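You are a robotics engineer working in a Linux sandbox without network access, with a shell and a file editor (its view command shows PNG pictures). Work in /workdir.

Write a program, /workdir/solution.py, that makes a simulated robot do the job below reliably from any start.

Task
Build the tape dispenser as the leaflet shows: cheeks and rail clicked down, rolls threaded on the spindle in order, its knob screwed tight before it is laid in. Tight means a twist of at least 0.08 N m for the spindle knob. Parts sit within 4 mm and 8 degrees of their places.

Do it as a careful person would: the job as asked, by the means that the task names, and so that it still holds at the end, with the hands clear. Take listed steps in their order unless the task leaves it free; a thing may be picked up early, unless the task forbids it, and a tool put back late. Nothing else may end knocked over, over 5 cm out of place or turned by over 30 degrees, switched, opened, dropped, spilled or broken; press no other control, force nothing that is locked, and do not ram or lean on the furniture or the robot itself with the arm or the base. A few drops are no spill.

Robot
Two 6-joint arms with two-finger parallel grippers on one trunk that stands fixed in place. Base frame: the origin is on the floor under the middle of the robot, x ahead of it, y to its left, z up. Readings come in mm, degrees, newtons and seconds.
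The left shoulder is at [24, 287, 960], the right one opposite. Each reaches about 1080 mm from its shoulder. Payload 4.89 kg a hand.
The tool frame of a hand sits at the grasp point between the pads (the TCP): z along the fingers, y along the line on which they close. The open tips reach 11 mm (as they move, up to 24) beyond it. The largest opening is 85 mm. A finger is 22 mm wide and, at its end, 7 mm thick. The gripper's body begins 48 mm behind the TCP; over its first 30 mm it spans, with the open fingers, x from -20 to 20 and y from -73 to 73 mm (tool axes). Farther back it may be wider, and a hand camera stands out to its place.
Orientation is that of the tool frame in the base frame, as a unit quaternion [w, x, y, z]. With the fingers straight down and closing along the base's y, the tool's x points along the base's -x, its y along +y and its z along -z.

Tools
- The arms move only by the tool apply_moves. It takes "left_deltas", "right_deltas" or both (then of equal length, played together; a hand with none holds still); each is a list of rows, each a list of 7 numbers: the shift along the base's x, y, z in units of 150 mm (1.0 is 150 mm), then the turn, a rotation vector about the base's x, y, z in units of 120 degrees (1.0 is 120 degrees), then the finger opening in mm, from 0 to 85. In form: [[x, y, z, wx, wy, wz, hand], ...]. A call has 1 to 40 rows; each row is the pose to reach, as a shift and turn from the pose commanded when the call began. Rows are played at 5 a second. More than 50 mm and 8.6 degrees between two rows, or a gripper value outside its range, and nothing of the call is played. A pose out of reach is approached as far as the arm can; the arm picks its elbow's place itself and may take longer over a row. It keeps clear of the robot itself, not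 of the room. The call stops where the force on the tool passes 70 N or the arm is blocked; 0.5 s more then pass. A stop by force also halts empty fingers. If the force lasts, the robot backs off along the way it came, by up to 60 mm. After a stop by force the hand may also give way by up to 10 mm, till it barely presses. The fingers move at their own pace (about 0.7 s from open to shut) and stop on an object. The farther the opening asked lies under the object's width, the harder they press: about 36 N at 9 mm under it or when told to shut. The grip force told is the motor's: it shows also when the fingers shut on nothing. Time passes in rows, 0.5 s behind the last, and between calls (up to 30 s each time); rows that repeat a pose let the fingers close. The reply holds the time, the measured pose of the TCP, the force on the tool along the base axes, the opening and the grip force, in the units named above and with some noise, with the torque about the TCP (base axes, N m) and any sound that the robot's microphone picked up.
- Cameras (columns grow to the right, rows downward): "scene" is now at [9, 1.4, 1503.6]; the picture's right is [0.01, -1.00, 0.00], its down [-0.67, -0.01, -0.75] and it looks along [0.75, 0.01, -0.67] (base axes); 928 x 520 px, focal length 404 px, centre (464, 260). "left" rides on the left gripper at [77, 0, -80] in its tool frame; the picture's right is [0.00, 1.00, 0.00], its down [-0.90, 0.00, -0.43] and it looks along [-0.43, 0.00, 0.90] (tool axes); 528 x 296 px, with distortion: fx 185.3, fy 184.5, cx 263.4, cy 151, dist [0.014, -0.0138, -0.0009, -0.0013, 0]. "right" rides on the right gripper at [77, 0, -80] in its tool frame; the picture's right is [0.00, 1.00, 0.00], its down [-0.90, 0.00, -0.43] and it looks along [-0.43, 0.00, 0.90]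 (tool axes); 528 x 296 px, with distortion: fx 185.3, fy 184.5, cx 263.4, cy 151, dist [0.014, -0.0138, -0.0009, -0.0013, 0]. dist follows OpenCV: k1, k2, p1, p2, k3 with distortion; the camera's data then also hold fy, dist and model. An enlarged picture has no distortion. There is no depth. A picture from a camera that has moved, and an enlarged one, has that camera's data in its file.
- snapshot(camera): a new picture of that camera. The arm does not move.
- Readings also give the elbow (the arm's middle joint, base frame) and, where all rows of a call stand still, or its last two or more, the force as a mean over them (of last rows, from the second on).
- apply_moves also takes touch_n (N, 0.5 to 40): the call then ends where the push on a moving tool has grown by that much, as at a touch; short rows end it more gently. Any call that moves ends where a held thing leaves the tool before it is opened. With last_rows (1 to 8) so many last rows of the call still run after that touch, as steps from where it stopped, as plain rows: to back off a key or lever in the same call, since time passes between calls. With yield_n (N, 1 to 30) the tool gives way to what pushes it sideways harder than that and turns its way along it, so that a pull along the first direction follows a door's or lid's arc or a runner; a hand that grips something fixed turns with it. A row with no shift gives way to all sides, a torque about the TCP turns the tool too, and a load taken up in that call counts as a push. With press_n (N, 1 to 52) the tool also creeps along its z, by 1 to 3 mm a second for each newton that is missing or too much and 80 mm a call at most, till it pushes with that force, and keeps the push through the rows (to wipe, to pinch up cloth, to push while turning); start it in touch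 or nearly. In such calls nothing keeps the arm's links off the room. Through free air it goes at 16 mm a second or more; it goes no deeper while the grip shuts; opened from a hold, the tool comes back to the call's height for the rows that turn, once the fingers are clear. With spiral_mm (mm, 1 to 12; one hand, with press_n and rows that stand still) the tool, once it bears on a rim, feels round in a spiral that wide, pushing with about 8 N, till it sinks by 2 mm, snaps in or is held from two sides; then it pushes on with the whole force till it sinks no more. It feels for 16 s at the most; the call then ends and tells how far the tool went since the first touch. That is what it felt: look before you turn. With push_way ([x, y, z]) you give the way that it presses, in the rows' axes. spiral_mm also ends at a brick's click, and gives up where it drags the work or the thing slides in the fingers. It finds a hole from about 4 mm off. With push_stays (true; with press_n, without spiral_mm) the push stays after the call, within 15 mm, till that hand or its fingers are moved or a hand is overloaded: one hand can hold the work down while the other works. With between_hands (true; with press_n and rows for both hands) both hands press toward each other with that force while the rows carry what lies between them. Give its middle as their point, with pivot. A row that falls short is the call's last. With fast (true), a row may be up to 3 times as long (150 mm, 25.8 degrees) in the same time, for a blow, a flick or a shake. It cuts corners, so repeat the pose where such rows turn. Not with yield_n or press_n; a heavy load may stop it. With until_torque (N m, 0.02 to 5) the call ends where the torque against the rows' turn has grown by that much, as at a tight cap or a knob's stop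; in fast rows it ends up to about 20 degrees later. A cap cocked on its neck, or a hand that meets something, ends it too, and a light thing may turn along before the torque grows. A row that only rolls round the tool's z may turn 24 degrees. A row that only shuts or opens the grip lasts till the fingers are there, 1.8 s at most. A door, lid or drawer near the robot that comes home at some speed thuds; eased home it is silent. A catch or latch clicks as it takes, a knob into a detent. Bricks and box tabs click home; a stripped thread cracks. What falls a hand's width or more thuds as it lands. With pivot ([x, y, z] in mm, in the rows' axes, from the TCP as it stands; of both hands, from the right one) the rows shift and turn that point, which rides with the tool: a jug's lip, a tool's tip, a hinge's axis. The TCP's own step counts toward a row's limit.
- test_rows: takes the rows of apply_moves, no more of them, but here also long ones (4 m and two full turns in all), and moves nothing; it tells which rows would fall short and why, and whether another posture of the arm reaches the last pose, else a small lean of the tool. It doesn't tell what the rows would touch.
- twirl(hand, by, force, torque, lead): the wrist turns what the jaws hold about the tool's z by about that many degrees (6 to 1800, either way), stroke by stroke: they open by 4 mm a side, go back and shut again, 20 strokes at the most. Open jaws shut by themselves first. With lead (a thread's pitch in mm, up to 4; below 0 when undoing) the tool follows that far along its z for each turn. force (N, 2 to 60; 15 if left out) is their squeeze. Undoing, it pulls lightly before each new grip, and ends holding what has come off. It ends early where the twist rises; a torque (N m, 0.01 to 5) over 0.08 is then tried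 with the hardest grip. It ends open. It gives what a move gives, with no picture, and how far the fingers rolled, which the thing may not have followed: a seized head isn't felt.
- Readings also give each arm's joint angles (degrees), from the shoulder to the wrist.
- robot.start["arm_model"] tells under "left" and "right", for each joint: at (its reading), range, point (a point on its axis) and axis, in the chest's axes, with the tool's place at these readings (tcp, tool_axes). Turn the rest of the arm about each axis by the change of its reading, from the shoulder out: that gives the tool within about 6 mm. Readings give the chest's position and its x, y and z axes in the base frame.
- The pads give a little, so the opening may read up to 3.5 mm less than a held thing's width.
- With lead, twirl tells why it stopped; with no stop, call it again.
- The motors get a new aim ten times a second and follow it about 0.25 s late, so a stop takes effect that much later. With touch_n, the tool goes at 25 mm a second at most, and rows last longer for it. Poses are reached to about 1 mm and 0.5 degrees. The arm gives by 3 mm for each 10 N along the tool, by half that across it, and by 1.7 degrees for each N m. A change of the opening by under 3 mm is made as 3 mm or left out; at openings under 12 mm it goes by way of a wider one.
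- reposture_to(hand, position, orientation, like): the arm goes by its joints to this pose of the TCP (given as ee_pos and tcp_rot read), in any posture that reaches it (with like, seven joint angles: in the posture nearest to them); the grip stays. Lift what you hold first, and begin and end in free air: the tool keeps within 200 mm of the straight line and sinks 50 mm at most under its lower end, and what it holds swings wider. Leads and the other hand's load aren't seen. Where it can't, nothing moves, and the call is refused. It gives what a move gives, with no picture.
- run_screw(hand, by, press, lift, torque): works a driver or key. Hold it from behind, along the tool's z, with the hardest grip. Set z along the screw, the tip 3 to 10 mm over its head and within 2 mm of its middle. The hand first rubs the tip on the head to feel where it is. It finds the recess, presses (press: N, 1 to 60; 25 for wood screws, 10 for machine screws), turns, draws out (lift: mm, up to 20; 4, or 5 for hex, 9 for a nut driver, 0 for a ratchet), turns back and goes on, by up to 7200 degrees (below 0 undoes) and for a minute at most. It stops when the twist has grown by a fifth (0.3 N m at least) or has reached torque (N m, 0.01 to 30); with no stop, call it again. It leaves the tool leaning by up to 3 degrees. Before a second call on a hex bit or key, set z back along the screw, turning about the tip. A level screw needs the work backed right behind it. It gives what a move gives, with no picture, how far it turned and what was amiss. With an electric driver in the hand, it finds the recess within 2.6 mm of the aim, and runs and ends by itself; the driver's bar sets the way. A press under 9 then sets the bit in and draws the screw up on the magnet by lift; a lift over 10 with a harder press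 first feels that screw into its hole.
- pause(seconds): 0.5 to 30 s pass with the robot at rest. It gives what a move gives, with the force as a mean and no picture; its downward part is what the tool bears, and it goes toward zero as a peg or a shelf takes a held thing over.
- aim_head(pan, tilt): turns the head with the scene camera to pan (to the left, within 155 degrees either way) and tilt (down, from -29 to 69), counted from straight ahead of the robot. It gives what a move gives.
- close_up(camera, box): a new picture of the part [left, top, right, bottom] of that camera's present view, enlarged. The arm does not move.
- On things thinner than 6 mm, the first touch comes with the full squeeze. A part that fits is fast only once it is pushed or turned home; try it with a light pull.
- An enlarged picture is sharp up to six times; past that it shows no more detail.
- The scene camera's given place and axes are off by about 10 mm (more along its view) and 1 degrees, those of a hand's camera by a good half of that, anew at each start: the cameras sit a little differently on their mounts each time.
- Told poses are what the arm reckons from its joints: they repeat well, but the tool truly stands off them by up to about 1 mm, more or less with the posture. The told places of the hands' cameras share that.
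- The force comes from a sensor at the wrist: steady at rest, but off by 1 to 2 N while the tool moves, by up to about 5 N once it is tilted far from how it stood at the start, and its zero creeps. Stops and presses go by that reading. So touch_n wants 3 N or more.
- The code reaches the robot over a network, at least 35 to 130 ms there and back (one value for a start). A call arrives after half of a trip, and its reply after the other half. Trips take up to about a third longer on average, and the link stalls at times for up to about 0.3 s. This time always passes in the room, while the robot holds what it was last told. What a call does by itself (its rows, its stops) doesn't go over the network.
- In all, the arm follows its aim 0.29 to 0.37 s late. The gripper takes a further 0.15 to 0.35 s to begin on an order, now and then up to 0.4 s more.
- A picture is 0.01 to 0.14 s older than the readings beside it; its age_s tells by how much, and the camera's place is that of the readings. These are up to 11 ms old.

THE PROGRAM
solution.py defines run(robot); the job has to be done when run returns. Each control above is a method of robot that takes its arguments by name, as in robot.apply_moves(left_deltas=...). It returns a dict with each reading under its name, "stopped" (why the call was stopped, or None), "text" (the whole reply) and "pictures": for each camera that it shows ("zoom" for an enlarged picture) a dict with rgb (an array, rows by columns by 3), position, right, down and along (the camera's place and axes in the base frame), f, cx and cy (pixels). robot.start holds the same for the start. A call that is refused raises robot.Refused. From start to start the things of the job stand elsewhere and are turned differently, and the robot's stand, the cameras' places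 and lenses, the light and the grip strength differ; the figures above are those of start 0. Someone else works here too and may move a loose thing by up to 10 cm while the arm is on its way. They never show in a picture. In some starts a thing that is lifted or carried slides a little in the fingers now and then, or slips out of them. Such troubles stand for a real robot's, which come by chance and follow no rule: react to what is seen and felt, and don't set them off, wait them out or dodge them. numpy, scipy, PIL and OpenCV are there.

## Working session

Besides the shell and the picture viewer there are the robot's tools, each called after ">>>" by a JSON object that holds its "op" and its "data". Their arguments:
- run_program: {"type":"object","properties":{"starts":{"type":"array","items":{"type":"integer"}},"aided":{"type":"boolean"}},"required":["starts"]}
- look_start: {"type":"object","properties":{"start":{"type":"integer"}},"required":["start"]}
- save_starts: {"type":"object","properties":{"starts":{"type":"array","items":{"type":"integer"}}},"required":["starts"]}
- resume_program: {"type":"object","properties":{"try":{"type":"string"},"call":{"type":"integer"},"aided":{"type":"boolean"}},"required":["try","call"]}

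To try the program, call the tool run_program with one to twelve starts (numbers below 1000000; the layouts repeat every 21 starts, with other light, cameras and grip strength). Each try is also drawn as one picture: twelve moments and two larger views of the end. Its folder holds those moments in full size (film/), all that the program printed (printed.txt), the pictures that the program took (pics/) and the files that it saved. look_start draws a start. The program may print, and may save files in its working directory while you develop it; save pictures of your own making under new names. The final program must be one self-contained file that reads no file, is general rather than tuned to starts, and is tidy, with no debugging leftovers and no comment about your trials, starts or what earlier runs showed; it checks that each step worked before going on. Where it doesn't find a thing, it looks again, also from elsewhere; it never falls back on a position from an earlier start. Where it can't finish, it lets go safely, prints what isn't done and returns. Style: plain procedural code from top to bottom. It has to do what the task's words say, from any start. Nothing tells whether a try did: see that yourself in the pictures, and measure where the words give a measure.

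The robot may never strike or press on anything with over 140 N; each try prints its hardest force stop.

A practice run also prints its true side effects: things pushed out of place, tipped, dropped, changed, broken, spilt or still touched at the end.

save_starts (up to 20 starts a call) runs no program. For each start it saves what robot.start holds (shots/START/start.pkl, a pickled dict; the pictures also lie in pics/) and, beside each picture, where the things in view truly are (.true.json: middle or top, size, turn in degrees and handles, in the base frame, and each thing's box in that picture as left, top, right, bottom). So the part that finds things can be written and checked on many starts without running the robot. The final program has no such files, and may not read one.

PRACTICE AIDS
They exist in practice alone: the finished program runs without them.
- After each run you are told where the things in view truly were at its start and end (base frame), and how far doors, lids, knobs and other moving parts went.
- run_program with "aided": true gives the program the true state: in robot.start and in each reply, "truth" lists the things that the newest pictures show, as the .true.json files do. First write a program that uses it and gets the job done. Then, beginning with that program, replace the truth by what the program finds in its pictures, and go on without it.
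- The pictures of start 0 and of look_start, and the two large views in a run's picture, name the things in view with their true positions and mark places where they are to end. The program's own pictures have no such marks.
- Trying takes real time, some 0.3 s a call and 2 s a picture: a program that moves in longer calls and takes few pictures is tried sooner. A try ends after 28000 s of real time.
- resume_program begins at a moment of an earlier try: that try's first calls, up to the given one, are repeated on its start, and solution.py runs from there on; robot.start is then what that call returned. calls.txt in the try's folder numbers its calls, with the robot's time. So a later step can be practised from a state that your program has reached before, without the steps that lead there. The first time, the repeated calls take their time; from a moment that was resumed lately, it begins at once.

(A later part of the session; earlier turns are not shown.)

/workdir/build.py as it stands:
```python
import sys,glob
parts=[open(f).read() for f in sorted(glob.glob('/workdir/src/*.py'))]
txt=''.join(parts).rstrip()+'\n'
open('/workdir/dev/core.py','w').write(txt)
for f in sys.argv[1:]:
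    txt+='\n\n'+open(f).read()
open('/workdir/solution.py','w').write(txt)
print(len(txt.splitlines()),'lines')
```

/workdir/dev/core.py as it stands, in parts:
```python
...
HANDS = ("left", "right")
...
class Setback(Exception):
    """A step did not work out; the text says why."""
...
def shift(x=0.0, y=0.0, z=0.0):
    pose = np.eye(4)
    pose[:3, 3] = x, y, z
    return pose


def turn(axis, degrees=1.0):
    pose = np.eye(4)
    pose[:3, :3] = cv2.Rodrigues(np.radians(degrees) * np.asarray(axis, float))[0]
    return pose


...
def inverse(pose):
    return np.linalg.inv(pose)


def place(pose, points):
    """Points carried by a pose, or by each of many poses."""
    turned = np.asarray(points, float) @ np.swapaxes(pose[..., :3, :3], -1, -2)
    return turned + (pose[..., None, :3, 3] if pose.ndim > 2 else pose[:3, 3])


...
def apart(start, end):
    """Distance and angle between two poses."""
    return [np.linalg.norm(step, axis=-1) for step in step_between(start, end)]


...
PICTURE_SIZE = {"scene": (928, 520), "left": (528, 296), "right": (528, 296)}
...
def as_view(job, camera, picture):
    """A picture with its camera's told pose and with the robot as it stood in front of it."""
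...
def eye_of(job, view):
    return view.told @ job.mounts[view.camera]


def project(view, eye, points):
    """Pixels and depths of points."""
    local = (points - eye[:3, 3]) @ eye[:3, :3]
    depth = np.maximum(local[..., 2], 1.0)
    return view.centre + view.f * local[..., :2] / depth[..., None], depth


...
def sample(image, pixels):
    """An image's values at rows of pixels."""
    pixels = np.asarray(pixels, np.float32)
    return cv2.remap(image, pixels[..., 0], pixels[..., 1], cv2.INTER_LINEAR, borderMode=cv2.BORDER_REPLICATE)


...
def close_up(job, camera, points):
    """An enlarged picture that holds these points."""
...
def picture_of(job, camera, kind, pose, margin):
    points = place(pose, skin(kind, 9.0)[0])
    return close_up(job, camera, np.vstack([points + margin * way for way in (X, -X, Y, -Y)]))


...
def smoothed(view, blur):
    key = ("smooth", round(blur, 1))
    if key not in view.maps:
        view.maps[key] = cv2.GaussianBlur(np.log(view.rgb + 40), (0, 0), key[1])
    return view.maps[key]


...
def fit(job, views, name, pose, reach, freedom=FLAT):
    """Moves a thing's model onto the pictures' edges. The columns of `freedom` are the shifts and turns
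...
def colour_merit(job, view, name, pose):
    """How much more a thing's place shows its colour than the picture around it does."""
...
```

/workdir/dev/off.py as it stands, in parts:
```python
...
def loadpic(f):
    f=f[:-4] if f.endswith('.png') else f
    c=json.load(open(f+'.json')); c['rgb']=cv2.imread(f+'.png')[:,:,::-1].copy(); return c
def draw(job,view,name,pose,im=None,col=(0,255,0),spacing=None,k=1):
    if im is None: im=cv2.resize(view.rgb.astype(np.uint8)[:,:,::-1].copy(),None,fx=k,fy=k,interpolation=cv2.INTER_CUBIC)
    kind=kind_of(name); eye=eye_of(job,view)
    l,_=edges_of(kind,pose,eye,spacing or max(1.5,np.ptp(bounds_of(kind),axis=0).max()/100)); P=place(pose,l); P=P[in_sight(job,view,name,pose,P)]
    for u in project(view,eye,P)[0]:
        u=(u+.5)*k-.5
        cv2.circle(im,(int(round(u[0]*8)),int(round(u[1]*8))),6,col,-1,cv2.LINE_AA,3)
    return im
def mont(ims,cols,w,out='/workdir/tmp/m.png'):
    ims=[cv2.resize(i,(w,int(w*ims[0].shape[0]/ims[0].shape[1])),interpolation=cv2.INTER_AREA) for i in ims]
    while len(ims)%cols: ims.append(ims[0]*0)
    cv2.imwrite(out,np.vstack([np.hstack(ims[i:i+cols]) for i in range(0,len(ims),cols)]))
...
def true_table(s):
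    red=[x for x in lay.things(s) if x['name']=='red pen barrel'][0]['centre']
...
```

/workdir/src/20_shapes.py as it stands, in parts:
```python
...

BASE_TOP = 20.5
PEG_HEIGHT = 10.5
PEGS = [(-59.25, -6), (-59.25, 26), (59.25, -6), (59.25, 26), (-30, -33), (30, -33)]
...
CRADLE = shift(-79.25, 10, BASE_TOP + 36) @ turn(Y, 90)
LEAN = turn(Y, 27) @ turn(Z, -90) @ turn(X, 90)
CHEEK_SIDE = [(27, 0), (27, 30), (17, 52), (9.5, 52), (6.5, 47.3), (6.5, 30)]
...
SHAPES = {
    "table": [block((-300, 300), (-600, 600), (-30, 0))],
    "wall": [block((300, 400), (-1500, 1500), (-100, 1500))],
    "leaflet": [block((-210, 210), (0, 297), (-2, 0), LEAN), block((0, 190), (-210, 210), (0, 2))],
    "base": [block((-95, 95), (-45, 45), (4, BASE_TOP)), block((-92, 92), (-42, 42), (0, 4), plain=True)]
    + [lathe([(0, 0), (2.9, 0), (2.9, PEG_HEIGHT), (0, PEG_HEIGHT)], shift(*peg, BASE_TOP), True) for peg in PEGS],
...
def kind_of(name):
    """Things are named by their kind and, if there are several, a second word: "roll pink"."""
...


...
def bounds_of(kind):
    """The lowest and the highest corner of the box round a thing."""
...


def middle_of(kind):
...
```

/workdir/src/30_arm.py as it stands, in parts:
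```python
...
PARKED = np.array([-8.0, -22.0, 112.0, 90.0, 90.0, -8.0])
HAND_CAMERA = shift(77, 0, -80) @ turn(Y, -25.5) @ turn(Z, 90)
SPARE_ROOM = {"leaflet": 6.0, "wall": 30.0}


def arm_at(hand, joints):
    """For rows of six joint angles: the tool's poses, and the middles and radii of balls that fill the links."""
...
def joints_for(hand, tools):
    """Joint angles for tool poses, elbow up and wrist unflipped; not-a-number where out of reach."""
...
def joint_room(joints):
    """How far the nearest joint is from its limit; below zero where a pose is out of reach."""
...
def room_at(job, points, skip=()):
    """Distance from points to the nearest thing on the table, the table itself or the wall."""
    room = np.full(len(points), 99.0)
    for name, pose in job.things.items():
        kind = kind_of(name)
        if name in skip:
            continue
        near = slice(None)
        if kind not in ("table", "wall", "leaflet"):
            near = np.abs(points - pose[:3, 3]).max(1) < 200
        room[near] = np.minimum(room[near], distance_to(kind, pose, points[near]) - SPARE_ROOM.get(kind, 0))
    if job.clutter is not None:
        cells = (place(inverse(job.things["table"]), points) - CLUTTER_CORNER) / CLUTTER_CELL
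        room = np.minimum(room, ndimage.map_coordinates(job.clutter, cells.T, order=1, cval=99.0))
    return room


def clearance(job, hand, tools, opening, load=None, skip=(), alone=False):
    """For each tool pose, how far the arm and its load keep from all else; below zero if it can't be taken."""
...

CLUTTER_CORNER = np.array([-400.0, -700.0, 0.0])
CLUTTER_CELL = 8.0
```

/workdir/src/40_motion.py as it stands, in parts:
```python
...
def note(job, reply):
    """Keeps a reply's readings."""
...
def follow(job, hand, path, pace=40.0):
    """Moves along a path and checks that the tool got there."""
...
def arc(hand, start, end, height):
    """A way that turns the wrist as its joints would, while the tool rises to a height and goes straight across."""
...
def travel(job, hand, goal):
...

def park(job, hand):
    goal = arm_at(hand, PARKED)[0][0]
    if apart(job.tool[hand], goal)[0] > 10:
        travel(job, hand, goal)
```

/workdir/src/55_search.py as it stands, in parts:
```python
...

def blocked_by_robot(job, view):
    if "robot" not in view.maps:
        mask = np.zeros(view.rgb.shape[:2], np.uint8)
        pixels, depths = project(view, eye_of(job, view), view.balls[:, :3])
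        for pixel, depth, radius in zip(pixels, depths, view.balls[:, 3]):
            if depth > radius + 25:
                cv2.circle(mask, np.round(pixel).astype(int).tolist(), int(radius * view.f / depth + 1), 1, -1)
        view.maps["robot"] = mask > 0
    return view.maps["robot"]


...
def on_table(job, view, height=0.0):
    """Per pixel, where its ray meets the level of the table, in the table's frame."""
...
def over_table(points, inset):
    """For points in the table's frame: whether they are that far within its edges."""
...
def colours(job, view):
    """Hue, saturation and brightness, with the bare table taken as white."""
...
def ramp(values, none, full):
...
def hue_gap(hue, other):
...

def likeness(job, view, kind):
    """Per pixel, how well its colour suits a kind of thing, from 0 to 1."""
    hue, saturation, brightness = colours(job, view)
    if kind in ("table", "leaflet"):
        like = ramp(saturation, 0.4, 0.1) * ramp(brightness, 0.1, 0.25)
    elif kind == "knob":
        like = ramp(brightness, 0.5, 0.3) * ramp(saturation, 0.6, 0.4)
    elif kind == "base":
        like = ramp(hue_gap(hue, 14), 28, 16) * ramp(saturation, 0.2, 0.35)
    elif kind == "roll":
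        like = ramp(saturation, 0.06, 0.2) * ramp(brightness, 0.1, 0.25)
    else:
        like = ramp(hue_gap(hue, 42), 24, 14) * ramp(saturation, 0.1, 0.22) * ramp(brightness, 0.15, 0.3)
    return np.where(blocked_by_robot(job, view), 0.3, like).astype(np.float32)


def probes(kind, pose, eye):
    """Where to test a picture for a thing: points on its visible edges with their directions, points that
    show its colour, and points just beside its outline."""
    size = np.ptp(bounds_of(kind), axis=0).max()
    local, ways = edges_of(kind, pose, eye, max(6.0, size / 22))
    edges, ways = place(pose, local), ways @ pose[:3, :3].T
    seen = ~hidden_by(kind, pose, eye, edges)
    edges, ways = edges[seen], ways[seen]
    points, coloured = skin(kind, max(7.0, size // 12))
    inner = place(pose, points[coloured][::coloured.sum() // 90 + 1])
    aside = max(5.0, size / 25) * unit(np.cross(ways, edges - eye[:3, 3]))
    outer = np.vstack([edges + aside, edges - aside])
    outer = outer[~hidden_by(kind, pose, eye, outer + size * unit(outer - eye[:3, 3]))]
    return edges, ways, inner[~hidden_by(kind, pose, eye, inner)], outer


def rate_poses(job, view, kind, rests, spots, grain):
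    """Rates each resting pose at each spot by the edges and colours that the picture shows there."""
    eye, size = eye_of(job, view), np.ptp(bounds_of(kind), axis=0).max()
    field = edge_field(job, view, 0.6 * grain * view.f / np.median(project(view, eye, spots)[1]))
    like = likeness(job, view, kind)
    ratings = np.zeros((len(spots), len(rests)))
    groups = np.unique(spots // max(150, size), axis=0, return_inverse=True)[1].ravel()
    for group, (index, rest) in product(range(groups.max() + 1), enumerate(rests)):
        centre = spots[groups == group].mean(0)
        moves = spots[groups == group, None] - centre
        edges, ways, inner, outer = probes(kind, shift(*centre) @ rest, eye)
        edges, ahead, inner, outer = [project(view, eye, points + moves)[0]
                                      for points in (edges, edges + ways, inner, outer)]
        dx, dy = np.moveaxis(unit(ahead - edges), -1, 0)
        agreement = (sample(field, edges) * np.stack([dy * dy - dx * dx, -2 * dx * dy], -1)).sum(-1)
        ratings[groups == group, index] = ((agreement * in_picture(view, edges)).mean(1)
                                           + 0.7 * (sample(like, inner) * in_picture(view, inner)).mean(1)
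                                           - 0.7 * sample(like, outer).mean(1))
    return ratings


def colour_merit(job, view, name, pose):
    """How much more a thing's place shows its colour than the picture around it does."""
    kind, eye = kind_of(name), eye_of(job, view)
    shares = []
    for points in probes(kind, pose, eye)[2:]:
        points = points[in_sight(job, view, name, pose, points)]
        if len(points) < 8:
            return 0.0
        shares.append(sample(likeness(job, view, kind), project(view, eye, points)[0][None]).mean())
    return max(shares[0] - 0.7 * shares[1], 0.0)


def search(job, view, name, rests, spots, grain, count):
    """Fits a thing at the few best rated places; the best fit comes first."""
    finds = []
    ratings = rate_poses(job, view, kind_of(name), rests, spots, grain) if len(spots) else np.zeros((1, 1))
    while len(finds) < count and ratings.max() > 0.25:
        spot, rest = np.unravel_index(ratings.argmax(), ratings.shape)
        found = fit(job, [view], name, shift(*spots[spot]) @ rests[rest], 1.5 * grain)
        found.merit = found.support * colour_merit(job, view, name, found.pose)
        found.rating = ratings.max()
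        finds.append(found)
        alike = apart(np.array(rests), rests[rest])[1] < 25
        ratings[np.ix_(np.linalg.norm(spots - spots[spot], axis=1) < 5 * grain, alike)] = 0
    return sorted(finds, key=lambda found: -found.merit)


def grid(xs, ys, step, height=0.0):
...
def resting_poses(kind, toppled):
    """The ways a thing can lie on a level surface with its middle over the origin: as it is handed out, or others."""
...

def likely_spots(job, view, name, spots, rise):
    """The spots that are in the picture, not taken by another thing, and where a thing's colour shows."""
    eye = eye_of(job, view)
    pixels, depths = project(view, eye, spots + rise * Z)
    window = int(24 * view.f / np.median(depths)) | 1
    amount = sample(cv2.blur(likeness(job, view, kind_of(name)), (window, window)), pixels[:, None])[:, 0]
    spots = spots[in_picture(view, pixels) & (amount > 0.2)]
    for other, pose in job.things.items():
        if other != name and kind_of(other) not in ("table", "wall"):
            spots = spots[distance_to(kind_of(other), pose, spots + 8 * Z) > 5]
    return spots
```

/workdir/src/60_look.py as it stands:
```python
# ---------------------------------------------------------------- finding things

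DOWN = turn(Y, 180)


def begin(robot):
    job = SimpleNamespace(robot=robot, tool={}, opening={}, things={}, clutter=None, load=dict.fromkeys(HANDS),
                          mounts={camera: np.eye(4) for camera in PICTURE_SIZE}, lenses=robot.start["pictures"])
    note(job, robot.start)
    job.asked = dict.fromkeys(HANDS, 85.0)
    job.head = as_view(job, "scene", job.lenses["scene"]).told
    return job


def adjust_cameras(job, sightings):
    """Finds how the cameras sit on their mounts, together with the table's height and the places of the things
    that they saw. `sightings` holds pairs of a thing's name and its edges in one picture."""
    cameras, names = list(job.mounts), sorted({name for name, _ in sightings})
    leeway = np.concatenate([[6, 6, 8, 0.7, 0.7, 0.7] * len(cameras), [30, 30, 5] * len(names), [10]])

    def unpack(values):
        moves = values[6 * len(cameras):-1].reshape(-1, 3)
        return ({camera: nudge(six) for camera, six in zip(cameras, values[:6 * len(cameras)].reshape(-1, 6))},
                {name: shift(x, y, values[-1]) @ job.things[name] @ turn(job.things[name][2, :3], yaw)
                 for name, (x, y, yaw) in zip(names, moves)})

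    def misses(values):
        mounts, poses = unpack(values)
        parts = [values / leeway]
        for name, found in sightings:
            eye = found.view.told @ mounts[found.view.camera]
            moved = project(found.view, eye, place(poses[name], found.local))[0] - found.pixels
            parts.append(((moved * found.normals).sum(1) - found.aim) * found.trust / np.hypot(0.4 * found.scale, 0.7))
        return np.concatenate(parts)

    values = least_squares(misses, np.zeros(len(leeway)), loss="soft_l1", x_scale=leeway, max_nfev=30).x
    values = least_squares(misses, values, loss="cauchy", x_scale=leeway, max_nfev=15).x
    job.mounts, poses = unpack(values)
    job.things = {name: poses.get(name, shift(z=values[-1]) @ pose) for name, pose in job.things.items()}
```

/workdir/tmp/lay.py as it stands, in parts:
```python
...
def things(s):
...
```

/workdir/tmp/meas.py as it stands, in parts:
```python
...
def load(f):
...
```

```bash
cd /workdir; python - <<'EOF'
p='/workdir/src/20_shapes.py'; s=open(p).read()
s=s.replace("LEAN = turn(Y, 27)","LEAN = turn(Y, 28)")
s=s.replace('''BASE_TOP = 20.5
''','''ROLLS = ["roll pink", "roll orange", "roll yellow", "roll green", "roll teal", "roll purple"]
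CHEEKS = ["cheek one", "cheek two"]
LEAFLETS = ["leaflet one", "leaflet two"]
PARTS = ["base", "spindle", *CHEEKS, "rail", "knob", *ROLLS]
TABLE_HEIGHT = 740.0
BASE_TOP = 20.5
''')
open(p,'w').write(s)
p='/workdir/src/55_search.py'; s=open(p).read()
a=s.index("def likeness"); b=s.index("def probes")
s=s[:a]+'''def likeness(job, view, name):
    """Per pixel, how well its colour suits a thing, from 0 to 1."""
    if name not in view.maps:
        hue, saturation, brightness = colours(job, view)
        if kind_of(name) in ("table", "leaflet"):
            like = ramp(saturation, 0.4, 0.1) * ramp(brightness, 0.1, 0.25)
        elif name == "knob":
            like = ramp(brightness, 0.65, 0.3) * ramp(saturation, 0.5, 0.35)
        else:
            middle, spread, least = TINTS.get(name, WOOD)
            like = ramp(hue_gap(hue, middle), 2 * spread, spread) * ramp(saturation, least / 2.5, least)
        view.maps[name] = np.where(blocked_by_robot(job, view), 0.3, like).astype(np.float32)
    return view.maps[name]


'''+s[b:]
s=s.replace('''def blocked_by_robot(''','''# hue, its spread and the least saturation
WOOD = (36, 11, 0.22)
TINTS = {"base": (17, 8, 0.3), "roll pink": (345, 20, 0.12), "roll orange": (26, 9, 0.25), "roll yellow": (49, 9, 0.2),
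         "roll green": (112, 24, 0.15), "roll teal": (174, 20, 0.15), "roll purple": (282, 22, 0.15)}


def blocked_by_robot(''',1)
s=s.replace("def rate_poses(job, view, kind, rests, spots, grain):","def rate_poses(job, view, name, rests, spots, grain):")
s=s.replace('''    eye, size = eye_of(job, view), np.ptp(bounds_of(kind), axis=0).max()
    field''','''    kind, eye = kind_of(name), eye_of(job, view)
    size = np.ptp(bounds_of(kind), axis=0).max()
    field''')
s=s.replace("like = likeness(job, view, kind)\n    ratings","like = likeness(job, view, name)\n    ratings")
s=s.replace("sample(likeness(job, view, kind), project","sample(likeness(job, view, name), project")
s=s.replace("rate_poses(job, view, kind_of(name), rests","rate_poses(job, view, name, rests")
s=s.replace("        found.rating = ratings.max()\n","")
s=s.replace("likeness(job, view, kind_of(name)), (window","likeness(job, view, name), (window")
s=s.replace('''def likely_spots(job, view, name, spots, rise):''','''def likely_spots(job, view, name, spots, rise):''')
open(p,'w').write(s)

p='/workdir/src/30_arm.py'; s=open(p).read()
s=s.replace('''

CLUTTER_CORNER = np.array([-400.0, -700.0, 0.0])
CLUTTER_CELL = 8.0
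''','')
s=s.replace('''SPARE_ROOM = {"leaflet": 6.0, "wall": 30.0}
''','''SPARE_ROOM = {"leaflet": 6.0, "wall": 30.0}
CLUTTER_CORNER = np.array([-400.0, -700.0, 0.0])
CLUTTER_CELL = 8.0
''')
open(p,'w').write(s)

p='/workdir/src/40_motion.py'; s=open(p).read()
a=s.index("def park(")
s=s[:a]+'''def park(job, hand):
    """Takes an arm out of the head camera's way, swung outward where there is room for that."""
    goal, wide = arm_at(hand, [PARKED, PARKED + [-28, 8, -6, 2, 0, -28]])[0]
    if clearance(job, hand, wide, 85)[0] > 95:
        goal = wide
    if apart(job.tool[hand], goal)[0] > 10:
        travel(job, hand, goal)


'''
open(p,'w').write(s)

p='/workdir/src/60_look.py'; s=open(p).read()
a=s.index("def adjust_cameras")
adj=s[a:]
new='''# ---------------------------------------------------------------- finding things

DOWN = turn(Y, 180)
SURE = 0.2


def table_height(job):
    return job.things["table"][2, 3]


def find_furniture(job):
    """Finds the table with the wall behind it and the leaflets on it. Returns their edges in the picture."""
    view = as_view(job, "scene", job.robot.snapshot(camera="scene")["pictures"]["scene"])
    spots = grid((400, 1300), (-700, 900), 25, TABLE_HEIGHT)
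    finds = search(job, view, "table", [turn(Z, yaw) for yaw in range(-75, 76, 3)], spots, 25, 1)
    if not finds:
        raise Setback("no table is in sight")
    table = job.things["table"] = job.things["wall"] = finds[0].pose
    for hand in HANDS:
        park(job, hand)
    view = as_view(job, "scene", job.robot.snapshot(camera="scene")["pictures"]["scene"])
    square = shift(*-table[:3, 3]) @ table
    spots, sightings = place(table, grid((-150, 200), (-800, 800), 10)), []
    for name in LEAFLETS:
        finds = search(job, view, name, [square @ turn(Z, yaw) for yaw in range(-12, 13, 4)], spots, 10, 4)
        if not finds:
            raise Setback("the leaflets are not in sight")
        job.things[name] = finds[0].pose
        sightings += [(name, found) for found in finds[0].sightings]
        spots = spots[np.linalg.norm(spots - finds[0].pose[:3, 3], axis=1) > 400]
    sideways = [place(inverse(table), job.things[name][:3, 3])[1] for name in LEAFLETS]
    spots = place(table, grid((-10, 10), (np.mean(sideways) - 110, np.mean(sideways) + 110), 10))
    for found in search(job, view, "table", [square], spots, 15, 3)[:1]:
        job.things["table"] = job.things["wall"] = found.pose
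        sightings += [("table", edges) for edges in found.sightings]
    return view, sightings


def table_pictures(job):
    """Close-ups from the head, each with the spots on its third of the table."""
    pictures = []
    for middle in (-420, 0, 420):
        corners = list(product((-330, 300), (middle - 280, middle + 280), (0, 60)))
        view = close_up(job, "scene", place(job.things["table"], corners))
        pictures.append((view, place(job.things["table"], grid((-320, 300), (middle - 220, middle + 220), 4))))
    return pictures


def best_find(job, name, pictures, toppled=False):
    """The likeliest place of a part in pictures, each given with the spots to try; None if there is none."""
    rests, finds = resting_poses(kind_of(name), toppled), []
    for view, spots in pictures:
        spots = likely_spots(job, view, name, spots, place(rests[0], middle_of(kind_of(name)))[2] + 4)
        finds += search(job, view, name, rests, spots, 4, 4)
    return max(finds, key=lambda found: found.merit, default=None)


def spots_round(point, radius, height):
    spots = grid((-radius, radius), (-radius, radius), 4)
    return spots[np.linalg.norm(spots, axis=1) <= radius] + [*point[:2], height]


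def centre_of(job, name):
    return place(job.things[name], middle_of(kind_of(name)))


def map_clutter(job, view):
    """Maps whatever else stands on the table, as far as its outline in the picture could reach."""
    _, saturation, brightness = colours(job, view)
    contrast = np.linalg.norm(np.gradient(smoothed(view, 1.0), axis=(0, 1)), axis=(0, 3))
    odd = ((saturation > 0.3) | (contrast > 0.12)) & over_table(on_table(job, view), 25)
    eye, known = eye_of(job, view), np.zeros(odd.shape, np.uint8)
    for name, pose in job.things.items():
        for solid in SHAPES[kind_of(name)] if kind_of(name) not in ("table", "wall") else []:
            corners = place(pose @ solid.frame, list(product(*zip(solid.low - 9, solid.high + 9))))
            cv2.fillConvexPoly(known, cv2.convexHull(np.round(project(view, eye, corners)[0]).astype(np.int32)), 1)
    odd = ndimage.binary_opening(ndimage.binary_closing(odd & (known == 0)), iterations=2)
    odd = ndimage.binary_dilation(odd, iterations=2) | blocked_by_robot(job, view)
    cells = np.moveaxis(np.indices((100, 175, 30)), 0, -1) * CLUTTER_CELL + CLUTTER_CORNER
    pixels = project(view, eye, place(job.things["table"], cells))[0]
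    taken = sample(odd.astype(np.float32), pixels.reshape(100, -1, 2)).reshape(cells.shape[:3]) > 0.5
    taken = np.logical_and.accumulate(taken & over_table(cells, 25) & (cells[..., 2] < 125), axis=2)
    job.clutter = np.minimum(ndimage.distance_transform_edt(~taken) * CLUTTER_CELL - CLUTTER_CELL / 2, 99.0)


def looking_poses(point, distances, pitches):
    """Tool poses from which the hand's camera sees a point clear of the fingers."""
    return np.array([shift(*point) @ turn(Z, yaw) @ turn(Y, pitch) @ DOWN @ shift(-15, 0, -distance)
                     for yaw, pitch, distance in product(range(0, 360, 15), pitches, distances)])


def picture_round(job, camera, name, radius):
    """A close-up of where a thing is thought to be and of its surroundings, with the spots to try in it."""
    view = picture_of(job, camera, kind_of(name), job.things[name], radius + 8)
    return view, spots_round(centre_of(job, name), radius, table_height(job))


'''+adj+'''def calibrate(job, sightings):
    """Looks at a few parts from several sides with each hand, to learn how the three cameras sit."""
    parts = [name for name in PARTS if name in job.things]
    middle = np.median([centre_of(job, name) for name in parts], 0)
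    targets = sorted([name for name in parts if name not in ("knob", "roll pink")],
                     key=lambda name: np.linalg.norm(centre_of(job, name) - middle))[:4]
    radius, rising = 70, np.eye(6)[:, [0, 1, 2, 5]]
    for hand in HANDS:
        poses = np.concatenate([looking_poses(middle - [back, 0, 0], (200, 260), (-30, 0, 30)) for back in (0, 90)])
        poses = poses[(poses[:, 2, 3] > table_height(job) + 190) & (joint_room(joints_for(hand, poses)) > 10)]
        poses = poses[clearance(job, hand, poses, 85) > 60]
        if len(poses) < 4:
            raise Setback(f"the {hand} hand finds no places to look from")
        chosen = [poses[apart(poses, DOWN)[1].argmin()]]
        while len(chosen) < 4:
            chosen.append(poses[np.min([apart(poses, pose)[1] for pose in chosen], 0).argmax()])
        for pose in chosen[:1] + sorted(chosen[1:], key=lambda pose: -abs(joints_for(hand, pose)[0, 5])):
            travel(job, hand, pose)
            count = len(sightings)
            for name in targets:
                view, spots = picture_round(job, hand, name, radius)
                found = best_find(job, name, [(view, spots)])
                if found and found.merit > SURE:
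                    sightings += [(name, edges) for edges in fit(job, [view], name, found.pose, 4, rising).sightings]
            if radius > 20 and len(sightings) > count + 1:
                adjust_cameras(job, sightings)
                radius = 20
        park(job, hand)
    adjust_cameras(job, sightings)
    job.things["wall"] = job.things["table"]


def survey(job):
    """Finds all that the job needs, and learns how the cameras sit."""
    for hand in HANDS:
        follow(job, hand, arc(hand, job.tool[hand], arm_at(hand, PARKED)[0][0], None), 45.0)
    job.overview, sightings = find_furniture(job)
    pictures = table_pictures(job)
    for name in PARTS:
        found = best_find(job, name, pictures)
        print(name, found and (round(found.support, 2), round(found.merit, 2)))
        if found and found.merit > SURE:
            job.things[name] = found.pose
            sightings += [(name, edges) for edges in found.sightings]
    map_clutter(job, job.overview)
    calibrate(job, sightings)
    map_clutter(job, job.overview)
    job.debug = pictures, sightings


def begin(robot):
    job = SimpleNamespace(robot=robot, tool={}, opening={}, things={}, clutter=None, load=dict.fromkeys(HANDS),
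                          mounts={camera: np.eye(4) for camera in PICTURE_SIZE}, lenses=robot.start["pictures"])
    note(job, robot.start)
    job.asked = dict.fromkeys(HANDS, 85.0)
    job.head = as_view(job, "scene", job.lenses["scene"]).told
    return job


'''
open(p,'w').write(new)
EOF
cat > exp/dump.py <<'EOF'
import pickle, time, copy


def dump(job, name='job.pkl', extra=None):
    def strip(o, seen):
        if id(o) in seen: return
        seen.add(id(o))
        if isinstance(o, SimpleNamespace):
            if hasattr(o, 'maps'):
                o.maps = {}; o.rgb = o.rgb.astype(np.uint8); views.append(o)
            for v in vars(o).values(): strip(v, seen)
        elif isinstance(o, (list, tuple)):
            for v in o: strip(v, seen)
        elif isinstance(o, dict):
            for v in o.values(): strip(v, seen)
    views = []
    j = SimpleNamespace(**{k: v for k, v in vars(job).items() if k not in ('robot', 'reply')})
    j.lenses = {c: {k: v for k, v in l.items() if k != 'rgb'} for c, l in job.lenses.items()}
    j.extra = extra
    strip(j, set())
    pickle.dump(j, open(name, 'wb'))
    for v in views: v.rgb = v.rgb.astype(np.float32)
EOF
cat > exp/e2.py <<'EOF'
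def run(robot):
    job = begin(robot); t = time.time()
    try:
        survey(job)
    finally:
        dump(job)
    print('real', round(time.time() - t))
EOF
python build.py exp/dump.py exp/e2.py
```

```text
1054 lines
```

>>> {"op": "run_program", "data": {"starts": [17]}}

```text
start 17: the program crashed; ended at 12 s after 7 calls; force stops 0; side effects: none; picture: runs/013_start17/film.png
truly, at the start (base frame, mm): dispenser base middle [950.0, -40.0, 755.0], turned -90.0 degrees; tape spindle middle [720.0, 10.0, 809.0], turned 49.0 degrees; pink tape roll middle [742.0, -67.0, 747.0], turned -150.0 degrees; orange tape roll middle [828.0, -170.0, 747.0], turned 134.0 degrees; yellow tape roll middle [955.0, -291.0, 747.0], turned -109.0 degrees; green tape roll middle [866.0, -67.0, 747.0], turned -85.0 degrees; teal tape roll middle [841.0, -285.0, 747.0], turned 69.0 degrees; purple tape roll middle [729.0, -253.0, 747.0], turned -87.0 degrees; dispenser cheek middle [904.0, 107.0, 747.0], turned 126.0 degrees; dispenser cheek middle [925.0, 216.0, 747.0], turned 73.0 degrees; tape rail middle [763.0, 130.0, 747.0], turned 74.0 degrees; spindle knob middle [802.0, 18.0, 756.0], turned 25.0 degrees; green ink cartridge middle [755.0, 300.0, 775.0], turned 180.0 degrees; red pen barrel middle [805.0, 300.0, 805.0], turned 180.0 degrees; red ink cartridge middle [755.0, 350.0, 775.0], turned 180.0 degrees; blue pen barrel middle [805.0, 350.0, 805.0], turned 180.0 degrees
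truly, at the end (base frame, mm): dispenser base middle [950.0, -40.0, 755.0], turned -90.0 degrees; tape spindle middle [720.0, 10.0, 809.0], turned 49.0 degrees; pink tape roll middle [742.0, -67.0, 747.0], turned -150.0 degrees; orange tape roll middle [828.0, -170.0, 747.0], turned 134.0 degrees; yellow tape roll middle [955.0, -291.0, 747.0], turned -109.0 degrees; green tape roll middle [866.0, -67.0, 747.0], turned -85.0 degrees; teal tape roll middle [841.0, -285.0, 747.0], turned 69.0 degrees; purple tape roll middle [729.0, -253.0, 747.0], turned -87.0 degrees; dispenser cheek middle [904.0, 107.0, 747.0], turned 126.0 degrees; dispenser cheek middle [925.0, 216.0, 747.0], turned 73.0 degrees; tape rail middle [763.0, 130.0, 747.0], turned 74.0 degrees; spindle knob middle [802.0, 18.0, 756.0], turned 25.0 degrees
base (np.float64(0.51), np.float64(0.41))
spindle (np.float64(0.53), np.float64(0.47))
cheek one (np.float64(0.63), np.float64(0.59))
cheek two (np.float64(0.62), np.float64(0.55))
rail (np.float64(0.7), np.float64(0.62))
knob (np.float64(0.23), np.float64(0.13))
roll pink (np.float64(0.25), np.float64(0.09))
roll orange (np.float64(0.58), np.float64(0.41))
roll yellow (np.float64(0.13), np.float64(0.02))
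roll green (np.float64(0.54), np.float64(0.35))
roll teal (0.0, 0.0)
roll purple (np.float64(0.59), np.float64(0.38))
Traceback (most recent call last):
  File "solution.py", line 1051, in run
    survey(job)
    ~~~~~~^^^^^
  File "solution.py", line 1010, in survey
    calibrate(job, sightings)
    ~~~~~~~~~^^^^^^^^^^^^^^^^
  File "solution.py", line 977, in calibrate
    raise Setback(f"the {hand} hand finds no places to look from")
<run_path>.Setback: the left hand finds no places to look from
```

```bash
cd /workdir; python - <<'EOF'
p='/workdir/src/30_arm.py'; s=open(p).read()
s=s.replace("room = np.full(len(points), 99.0)","room = np.full(len(points), 200.0)").replace("cval=99.0","cval=200.0").replace(".max(1) < 200",".max(1) < 260")
open(p,'w').write(s)
p='/workdir/src/60_look.py'; s=open(p).read()
s=s.replace("job.clutter = np.minimum(ndimage.distance_transform_edt(~taken) * CLUTTER_CELL - CLUTTER_CELL / 2, 99.0)","job.clutter = (ndimage.distance_transform_edt(~taken) - 0.5) * CLUTTER_CELL if taken.any() else None")
open(p,'w').write(s)
EOF
python build.py exp/dump.py exp/e2.py; cd dev; cat >> off.py <<'EOF'
def loadjob(run,name='job.pkl'):
    j=pickle.load(open(f'/workdir/runs/{run}/{name}','rb'))
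    def fix(o,seen):
        if id(o) in seen: return
        seen.add(id(o))
        if isinstance(o,SimpleNamespace):
            if hasattr(o,'maps'): o.rgb=o.rgb.astype(np.float32)
            for v in vars(o).values(): fix(v,seen)
        elif isinstance(o,(list,tuple)):
            for v in o: fix(v,seen)
        elif isinstance(o,dict):
            for v in o.values(): fix(v,seen)
    fix(j,set()); return j
def drawall(job,v,k=1):
    im=None
    for n,T in job.things.items():
        if n!='wall': im=draw(job,v,n,T,im,k=k,col=(0,0,255) if kind_of(n) in('table','leaflet') else (255,0,0))
    return im
EOF
cat > t1.py <<'EOF'
from off import *
job=loadjob('013_start17')
fs=sorted(glob.glob('/workdir/runs/013_start17/pics/00[1-9]*.png')); print(fs)
mont([drawall(job,as_view(job,'scene',loadpic(f))) for f in fs[1:]],2,800)
EOF
python t1.py
```

```text
1054 lines
['/workdir/runs/013_start17/pics/004_scene.png', '/workdir/runs/013_start17/pics/005_scene.png', '/workdir/runs/013_start17/pics/006_zoom.png', '/workdir/runs/013_start17/pics/007_zoom.png', '/workdir/runs/013_start17/pics/008_zoom.png']
```

View /workdir/tmp/m.png

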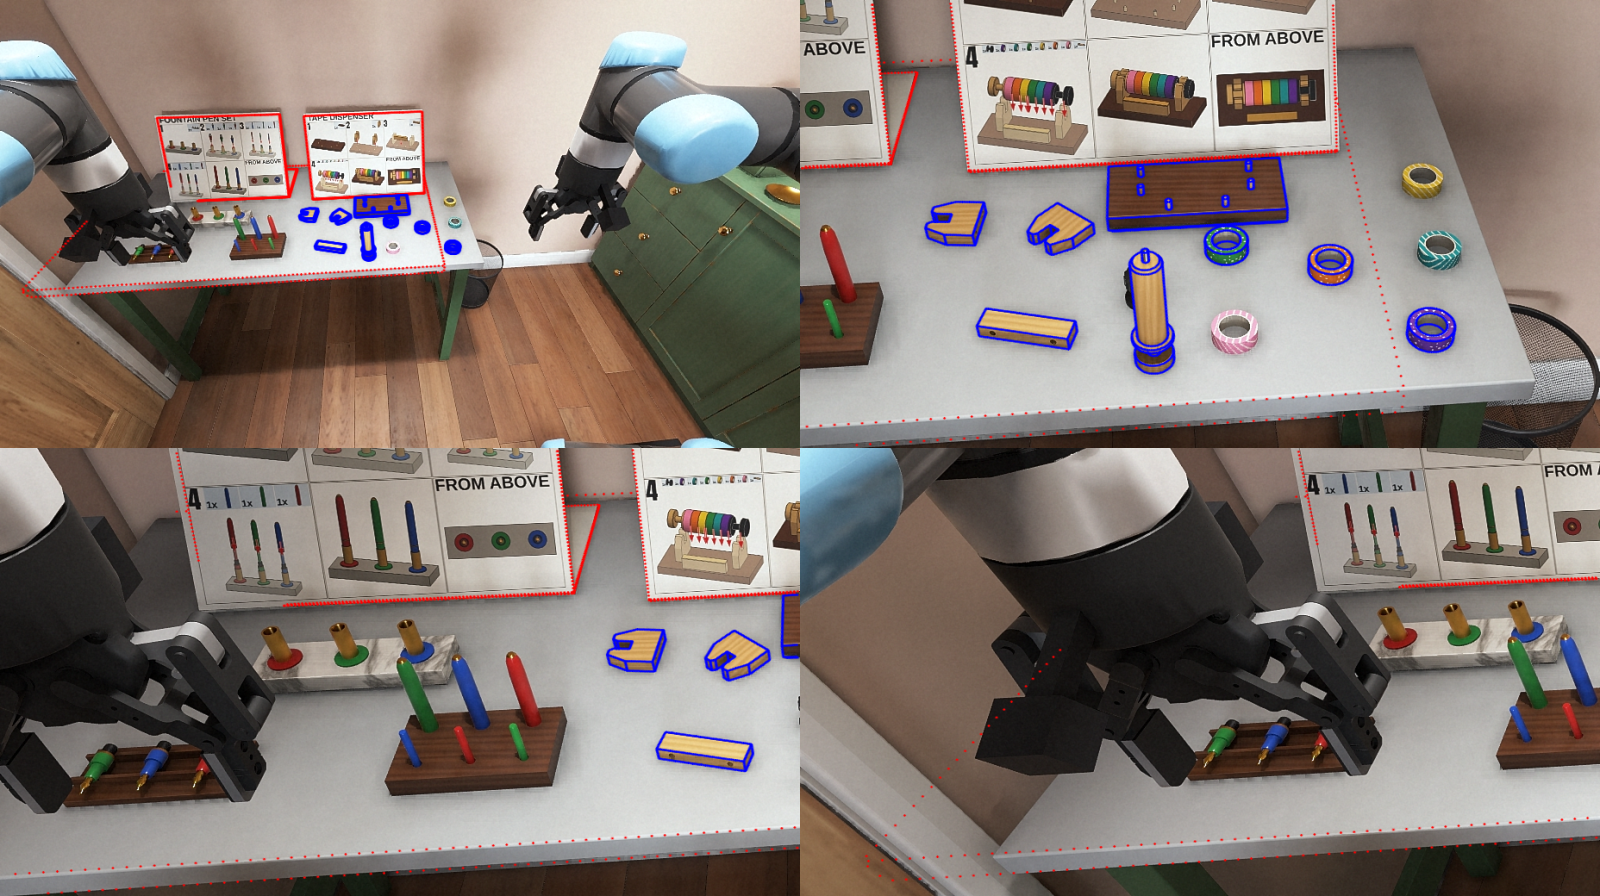

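```bash
cd /workdir; python - <<'EOF'
p='/workdir/src/60_look.py'; s=open(p).read()
a=s.index("    sideways = [place(inverse(table)"); b=s.index("def table_pictures")
s=s[:a]+'''    sideways = np.mean([place(inverse(table), job.things[name][:3, 3])[1] for name in LEAFLETS])
    job.things["table"] = job.things["wall"] = table @ shift(0, sideways, 0)
    return view, sightings


def find_table_edges(job, view):
    """Settles where the table ends; this takes a head camera whose mount is known."""
    table = job.things["table"]
    rests = [shift(*-table[:3, 3]) @ table @ turn(Z, yaw) for yaw in np.arange(-2.5, 2.6, 0.5)]
    for found in search(job, view, "table", rests, place(table, grid((-66, 66), (-132, 132), 6)), 6, 1):
        job.things["table"] = job.things["wall"] = found.pose


'''+s[b:]
s=s.replace('''    for middle in (-420, 0, 420):
        corners = list(product((-330, 300), (middle - 280, middle + 280), (0, 60)))''','''    for middle in (-460, 0, 460):
        corners = list(product((-330, 300), (middle - 300, middle + 300), (0, 60)))''').replace("(middle - 220, middle + 220)","(middle - 240, middle + 240)")
s=s.replace('''    adjust_cameras(job, sightings)
    job.things["wall"] = job.things["table"]
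''','''    adjust_cameras(job, sightings)
''')
s=s.replace('''    map_clutter(job, job.overview)
    calibrate(job, sightings)
''','''    job.debug = pictures, sightings
    calibrate(job, sightings)
    find_table_edges(job, job.overview)
''').replace('''    map_clutter(job, job.overview)
    job.debug = pictures, sightings
''','''    map_clutter(job, job.overview)
''')
s=s.replace('''    job.things = {name: poses.get(name, shift(z=values[-1]) @ pose) for name, pose in job.things.items()}
''','''    job.things = {name: poses.get(name, shift(z=values[-1]) @ pose) for name, pose in job.things.items()}
    for view in [job.overview] + [found.view for _, found in sightings]:
        view.maps.clear()
''')
open(p,'w').write(s)
EOF
python build.py exp/dump.py exp/e2.py; cd dev; cat > t1.py <<'EOF'
from off import *
job=loadjob('013_start17'); job.things['table']=true_table(17)
v=as_view(job,'scene',loadpic('/workdir/runs/013_start17/pics/006_zoom.png'))
for n,c in(('roll pink',(742-9,-67+24)),('roll yellow',(955-7,-291+26)),('roll teal',(841-8,-285+25))):
    f=fit(job,[v],n,shift(*c,740),5); print(n,f.support,colour_merit(job,v,n,f.pose),f.pose[:2,3])
    sp=likely_spots(job,v,n,spots_round(c,60,740),11); print(len(sp), rate_poses(job,v,n,[np.eye(4)],sp,4).max())
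    job.things[n]=f.pose
L=[cv2.cvtColor((likeness(job,v,n)*255).astype(np.uint8),cv2.COLOR_GRAY2BGR)[150:470,330:800] for n in('roll pink','roll yellow')]
mont([drawall(job,v,3)[450:1410,990:2400],cv2.resize(v.rgb[150:470,330:800,::-1].astype(np.uint8),None,fx=3,fy=3,interpolation=cv2.INTER_CUBIC)]+L,2,750)
EOF
python t1.py
```

```text
1060 lines
roll pink 0.5391637630484007 0.59375143 [733.19930454 -42.62443307]
176 0.8257490954643234
roll yellow 0.512525298800635 0.705603 [ 948.09934428 -264.76599913]
256 1.0694522849460908
roll teal 0.511642033597371 0.611079 [ 832.82194247 -260.32677741]
222 0.8476220543167277
```

View /workdir/tmp/m.png

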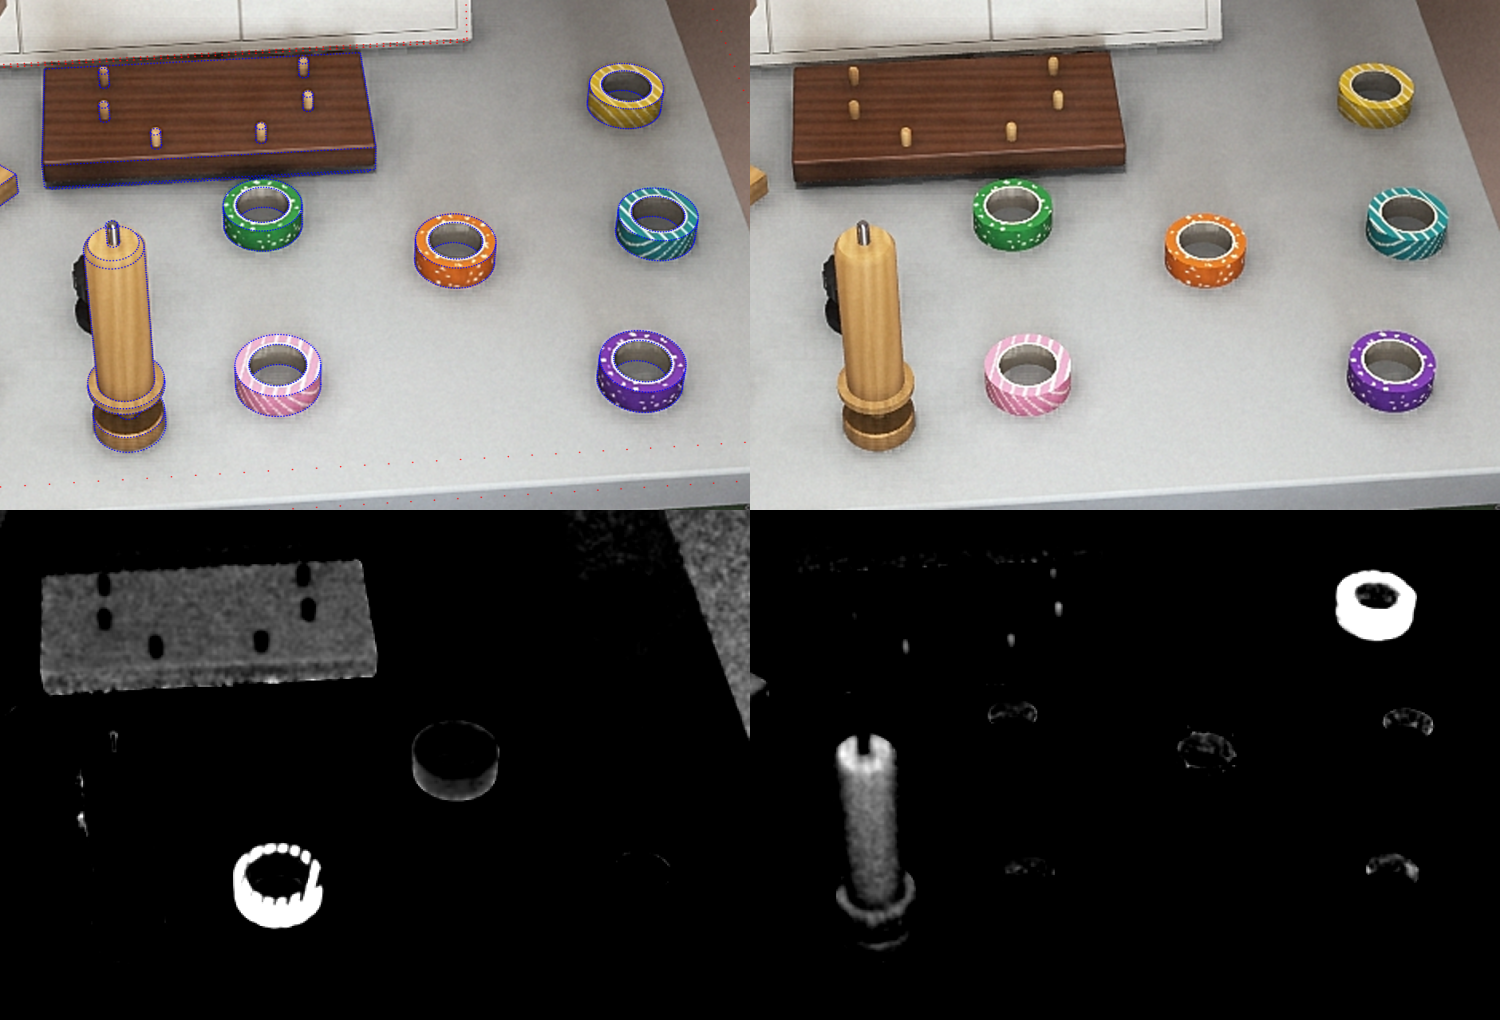

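```bash
cd /workdir; python - <<'EOF'
p='/workdir/src/55_search.py'; s=open(p).read()
s=s.replace("window = int(24 * view.f","window = int(44 * view.f").replace("(amount > 0.2)","(amount > 0.1)")
open(p,'w').write(s)
p='/workdir/src/60_look.py'; s=open(p).read()
s=s.replace("print(name, found and (round(found.support, 2), round(found.merit, 2)))","print(name[-5:], found and '%.2f/%.2f' % (found.support, found.merit), end=' ')")
open(p,'w').write(s)
EOF
python build.py exp/dump.py exp/e2.py
```

```text
1060 lines
```

>>> {"op": "run_program", "data": {"starts": [17]}}

```text
start 17: the program crashed; ended at 12 s after 7 calls; force stops 0; side effects: none; picture: runs/014_start17/film.png
truly, at the start (base frame, mm): dispenser base middle [950.0, -40.0, 755.0], turned -90.0 degrees; tape spindle middle [720.0, 10.0, 809.0], turned 49.0 degrees; pink tape roll middle [742.0, -67.0, 747.0], turned -150.0 degrees; orange tape roll middle [828.0, -170.0, 747.0], turned 134.0 degrees; yellow tape roll middle [955.0, -291.0, 747.0], turned -109.0 degrees; green tape roll middle [866.0, -67.0, 747.0], turned -85.0 degrees; teal tape roll middle [841.0, -285.0, 747.0], turned 69.0 degrees; purple tape roll middle [729.0, -253.0, 747.0], turned -87.0 degrees; dispenser cheek middle [904.0, 107.0, 747.0], turned 126.0 degrees; dispenser cheek middle [925.0, 216.0, 747.0], turned 73.0 degrees; tape rail middle [763.0, 130.0, 747.0], turned 74.0 degrees; spindle knob middle [802.0, 18.0, 756.0], turned 25.0 degrees; green ink cartridge middle [755.0, 300.0, 775.0], turned 180.0 degrees; red pen barrel middle [805.0, 300.0, 805.0], turned 180.0 degrees; red ink cartridge middle [755.0, 350.0, 775.0], turned 180.0 degrees; blue pen barrel middle [805.0, 350.0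, 805.0], turned 180.0 degrees
truly, at the end (base frame, mm): dispenser base middle [950.0, -40.0, 755.0], turned -90.0 degrees; tape spindle middle [720.0, 10.0, 809.0], turned 49.0 degrees; pink tape roll middle [742.0, -67.0, 747.0], turned -150.0 degrees; orange tape roll middle [828.0, -170.0, 747.0], turned 134.0 degrees; yellow tape roll middle [955.0, -291.0, 747.0], turned -109.0 degrees; green tape roll middle [866.0, -67.0, 747.0], turned -85.0 degrees; teal tape roll middle [841.0, -285.0, 747.0], turned 69.0 degrees; purple tape roll middle [729.0, -253.0, 747.0], turned -87.0 degrees; dispenser cheek middle [904.0, 107.0, 747.0], turned 126.0 degrees; dispenser cheek middle [925.0, 216.0, 747.0], turned 73.0 degrees; tape rail middle [763.0, 130.0, 747.0], turned 74.0 degrees; spindle knob middle [802.0, 18.0, 756.0], turned 25.0 degrees
base 0.48/0.39 indle 0.53/0.47 k one 0.63/0.58 k two 0.62/0.55 rail 0.69/0.62 knob 0.23/0.11  pink 0.49/0.29 range 0.57/0.41 ellow 0.50/0.34 green 0.55/0.35  teal 0.53/0.33 urple 0.61/0.40 Traceback (most recent call last):
  File "<frozen runpy>", line 203, in _run_module_as_main
  File "<frozen runpy>", line 88, in _run_code
  File "solution.py", line 1057, in run
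    survey(job)
    ~~~~~~^^^^^
  File "solution.py", line 1016, in survey
    calibrate(job, sightings)
    ~~~~~~~~~^^^^^^^^^^^^^^^^
  File "solution.py", line 984, in calibrate
    raise Setback(f"the {hand} hand finds no places to look from")
<run_path>.Setback: the left hand finds no places to look from
```

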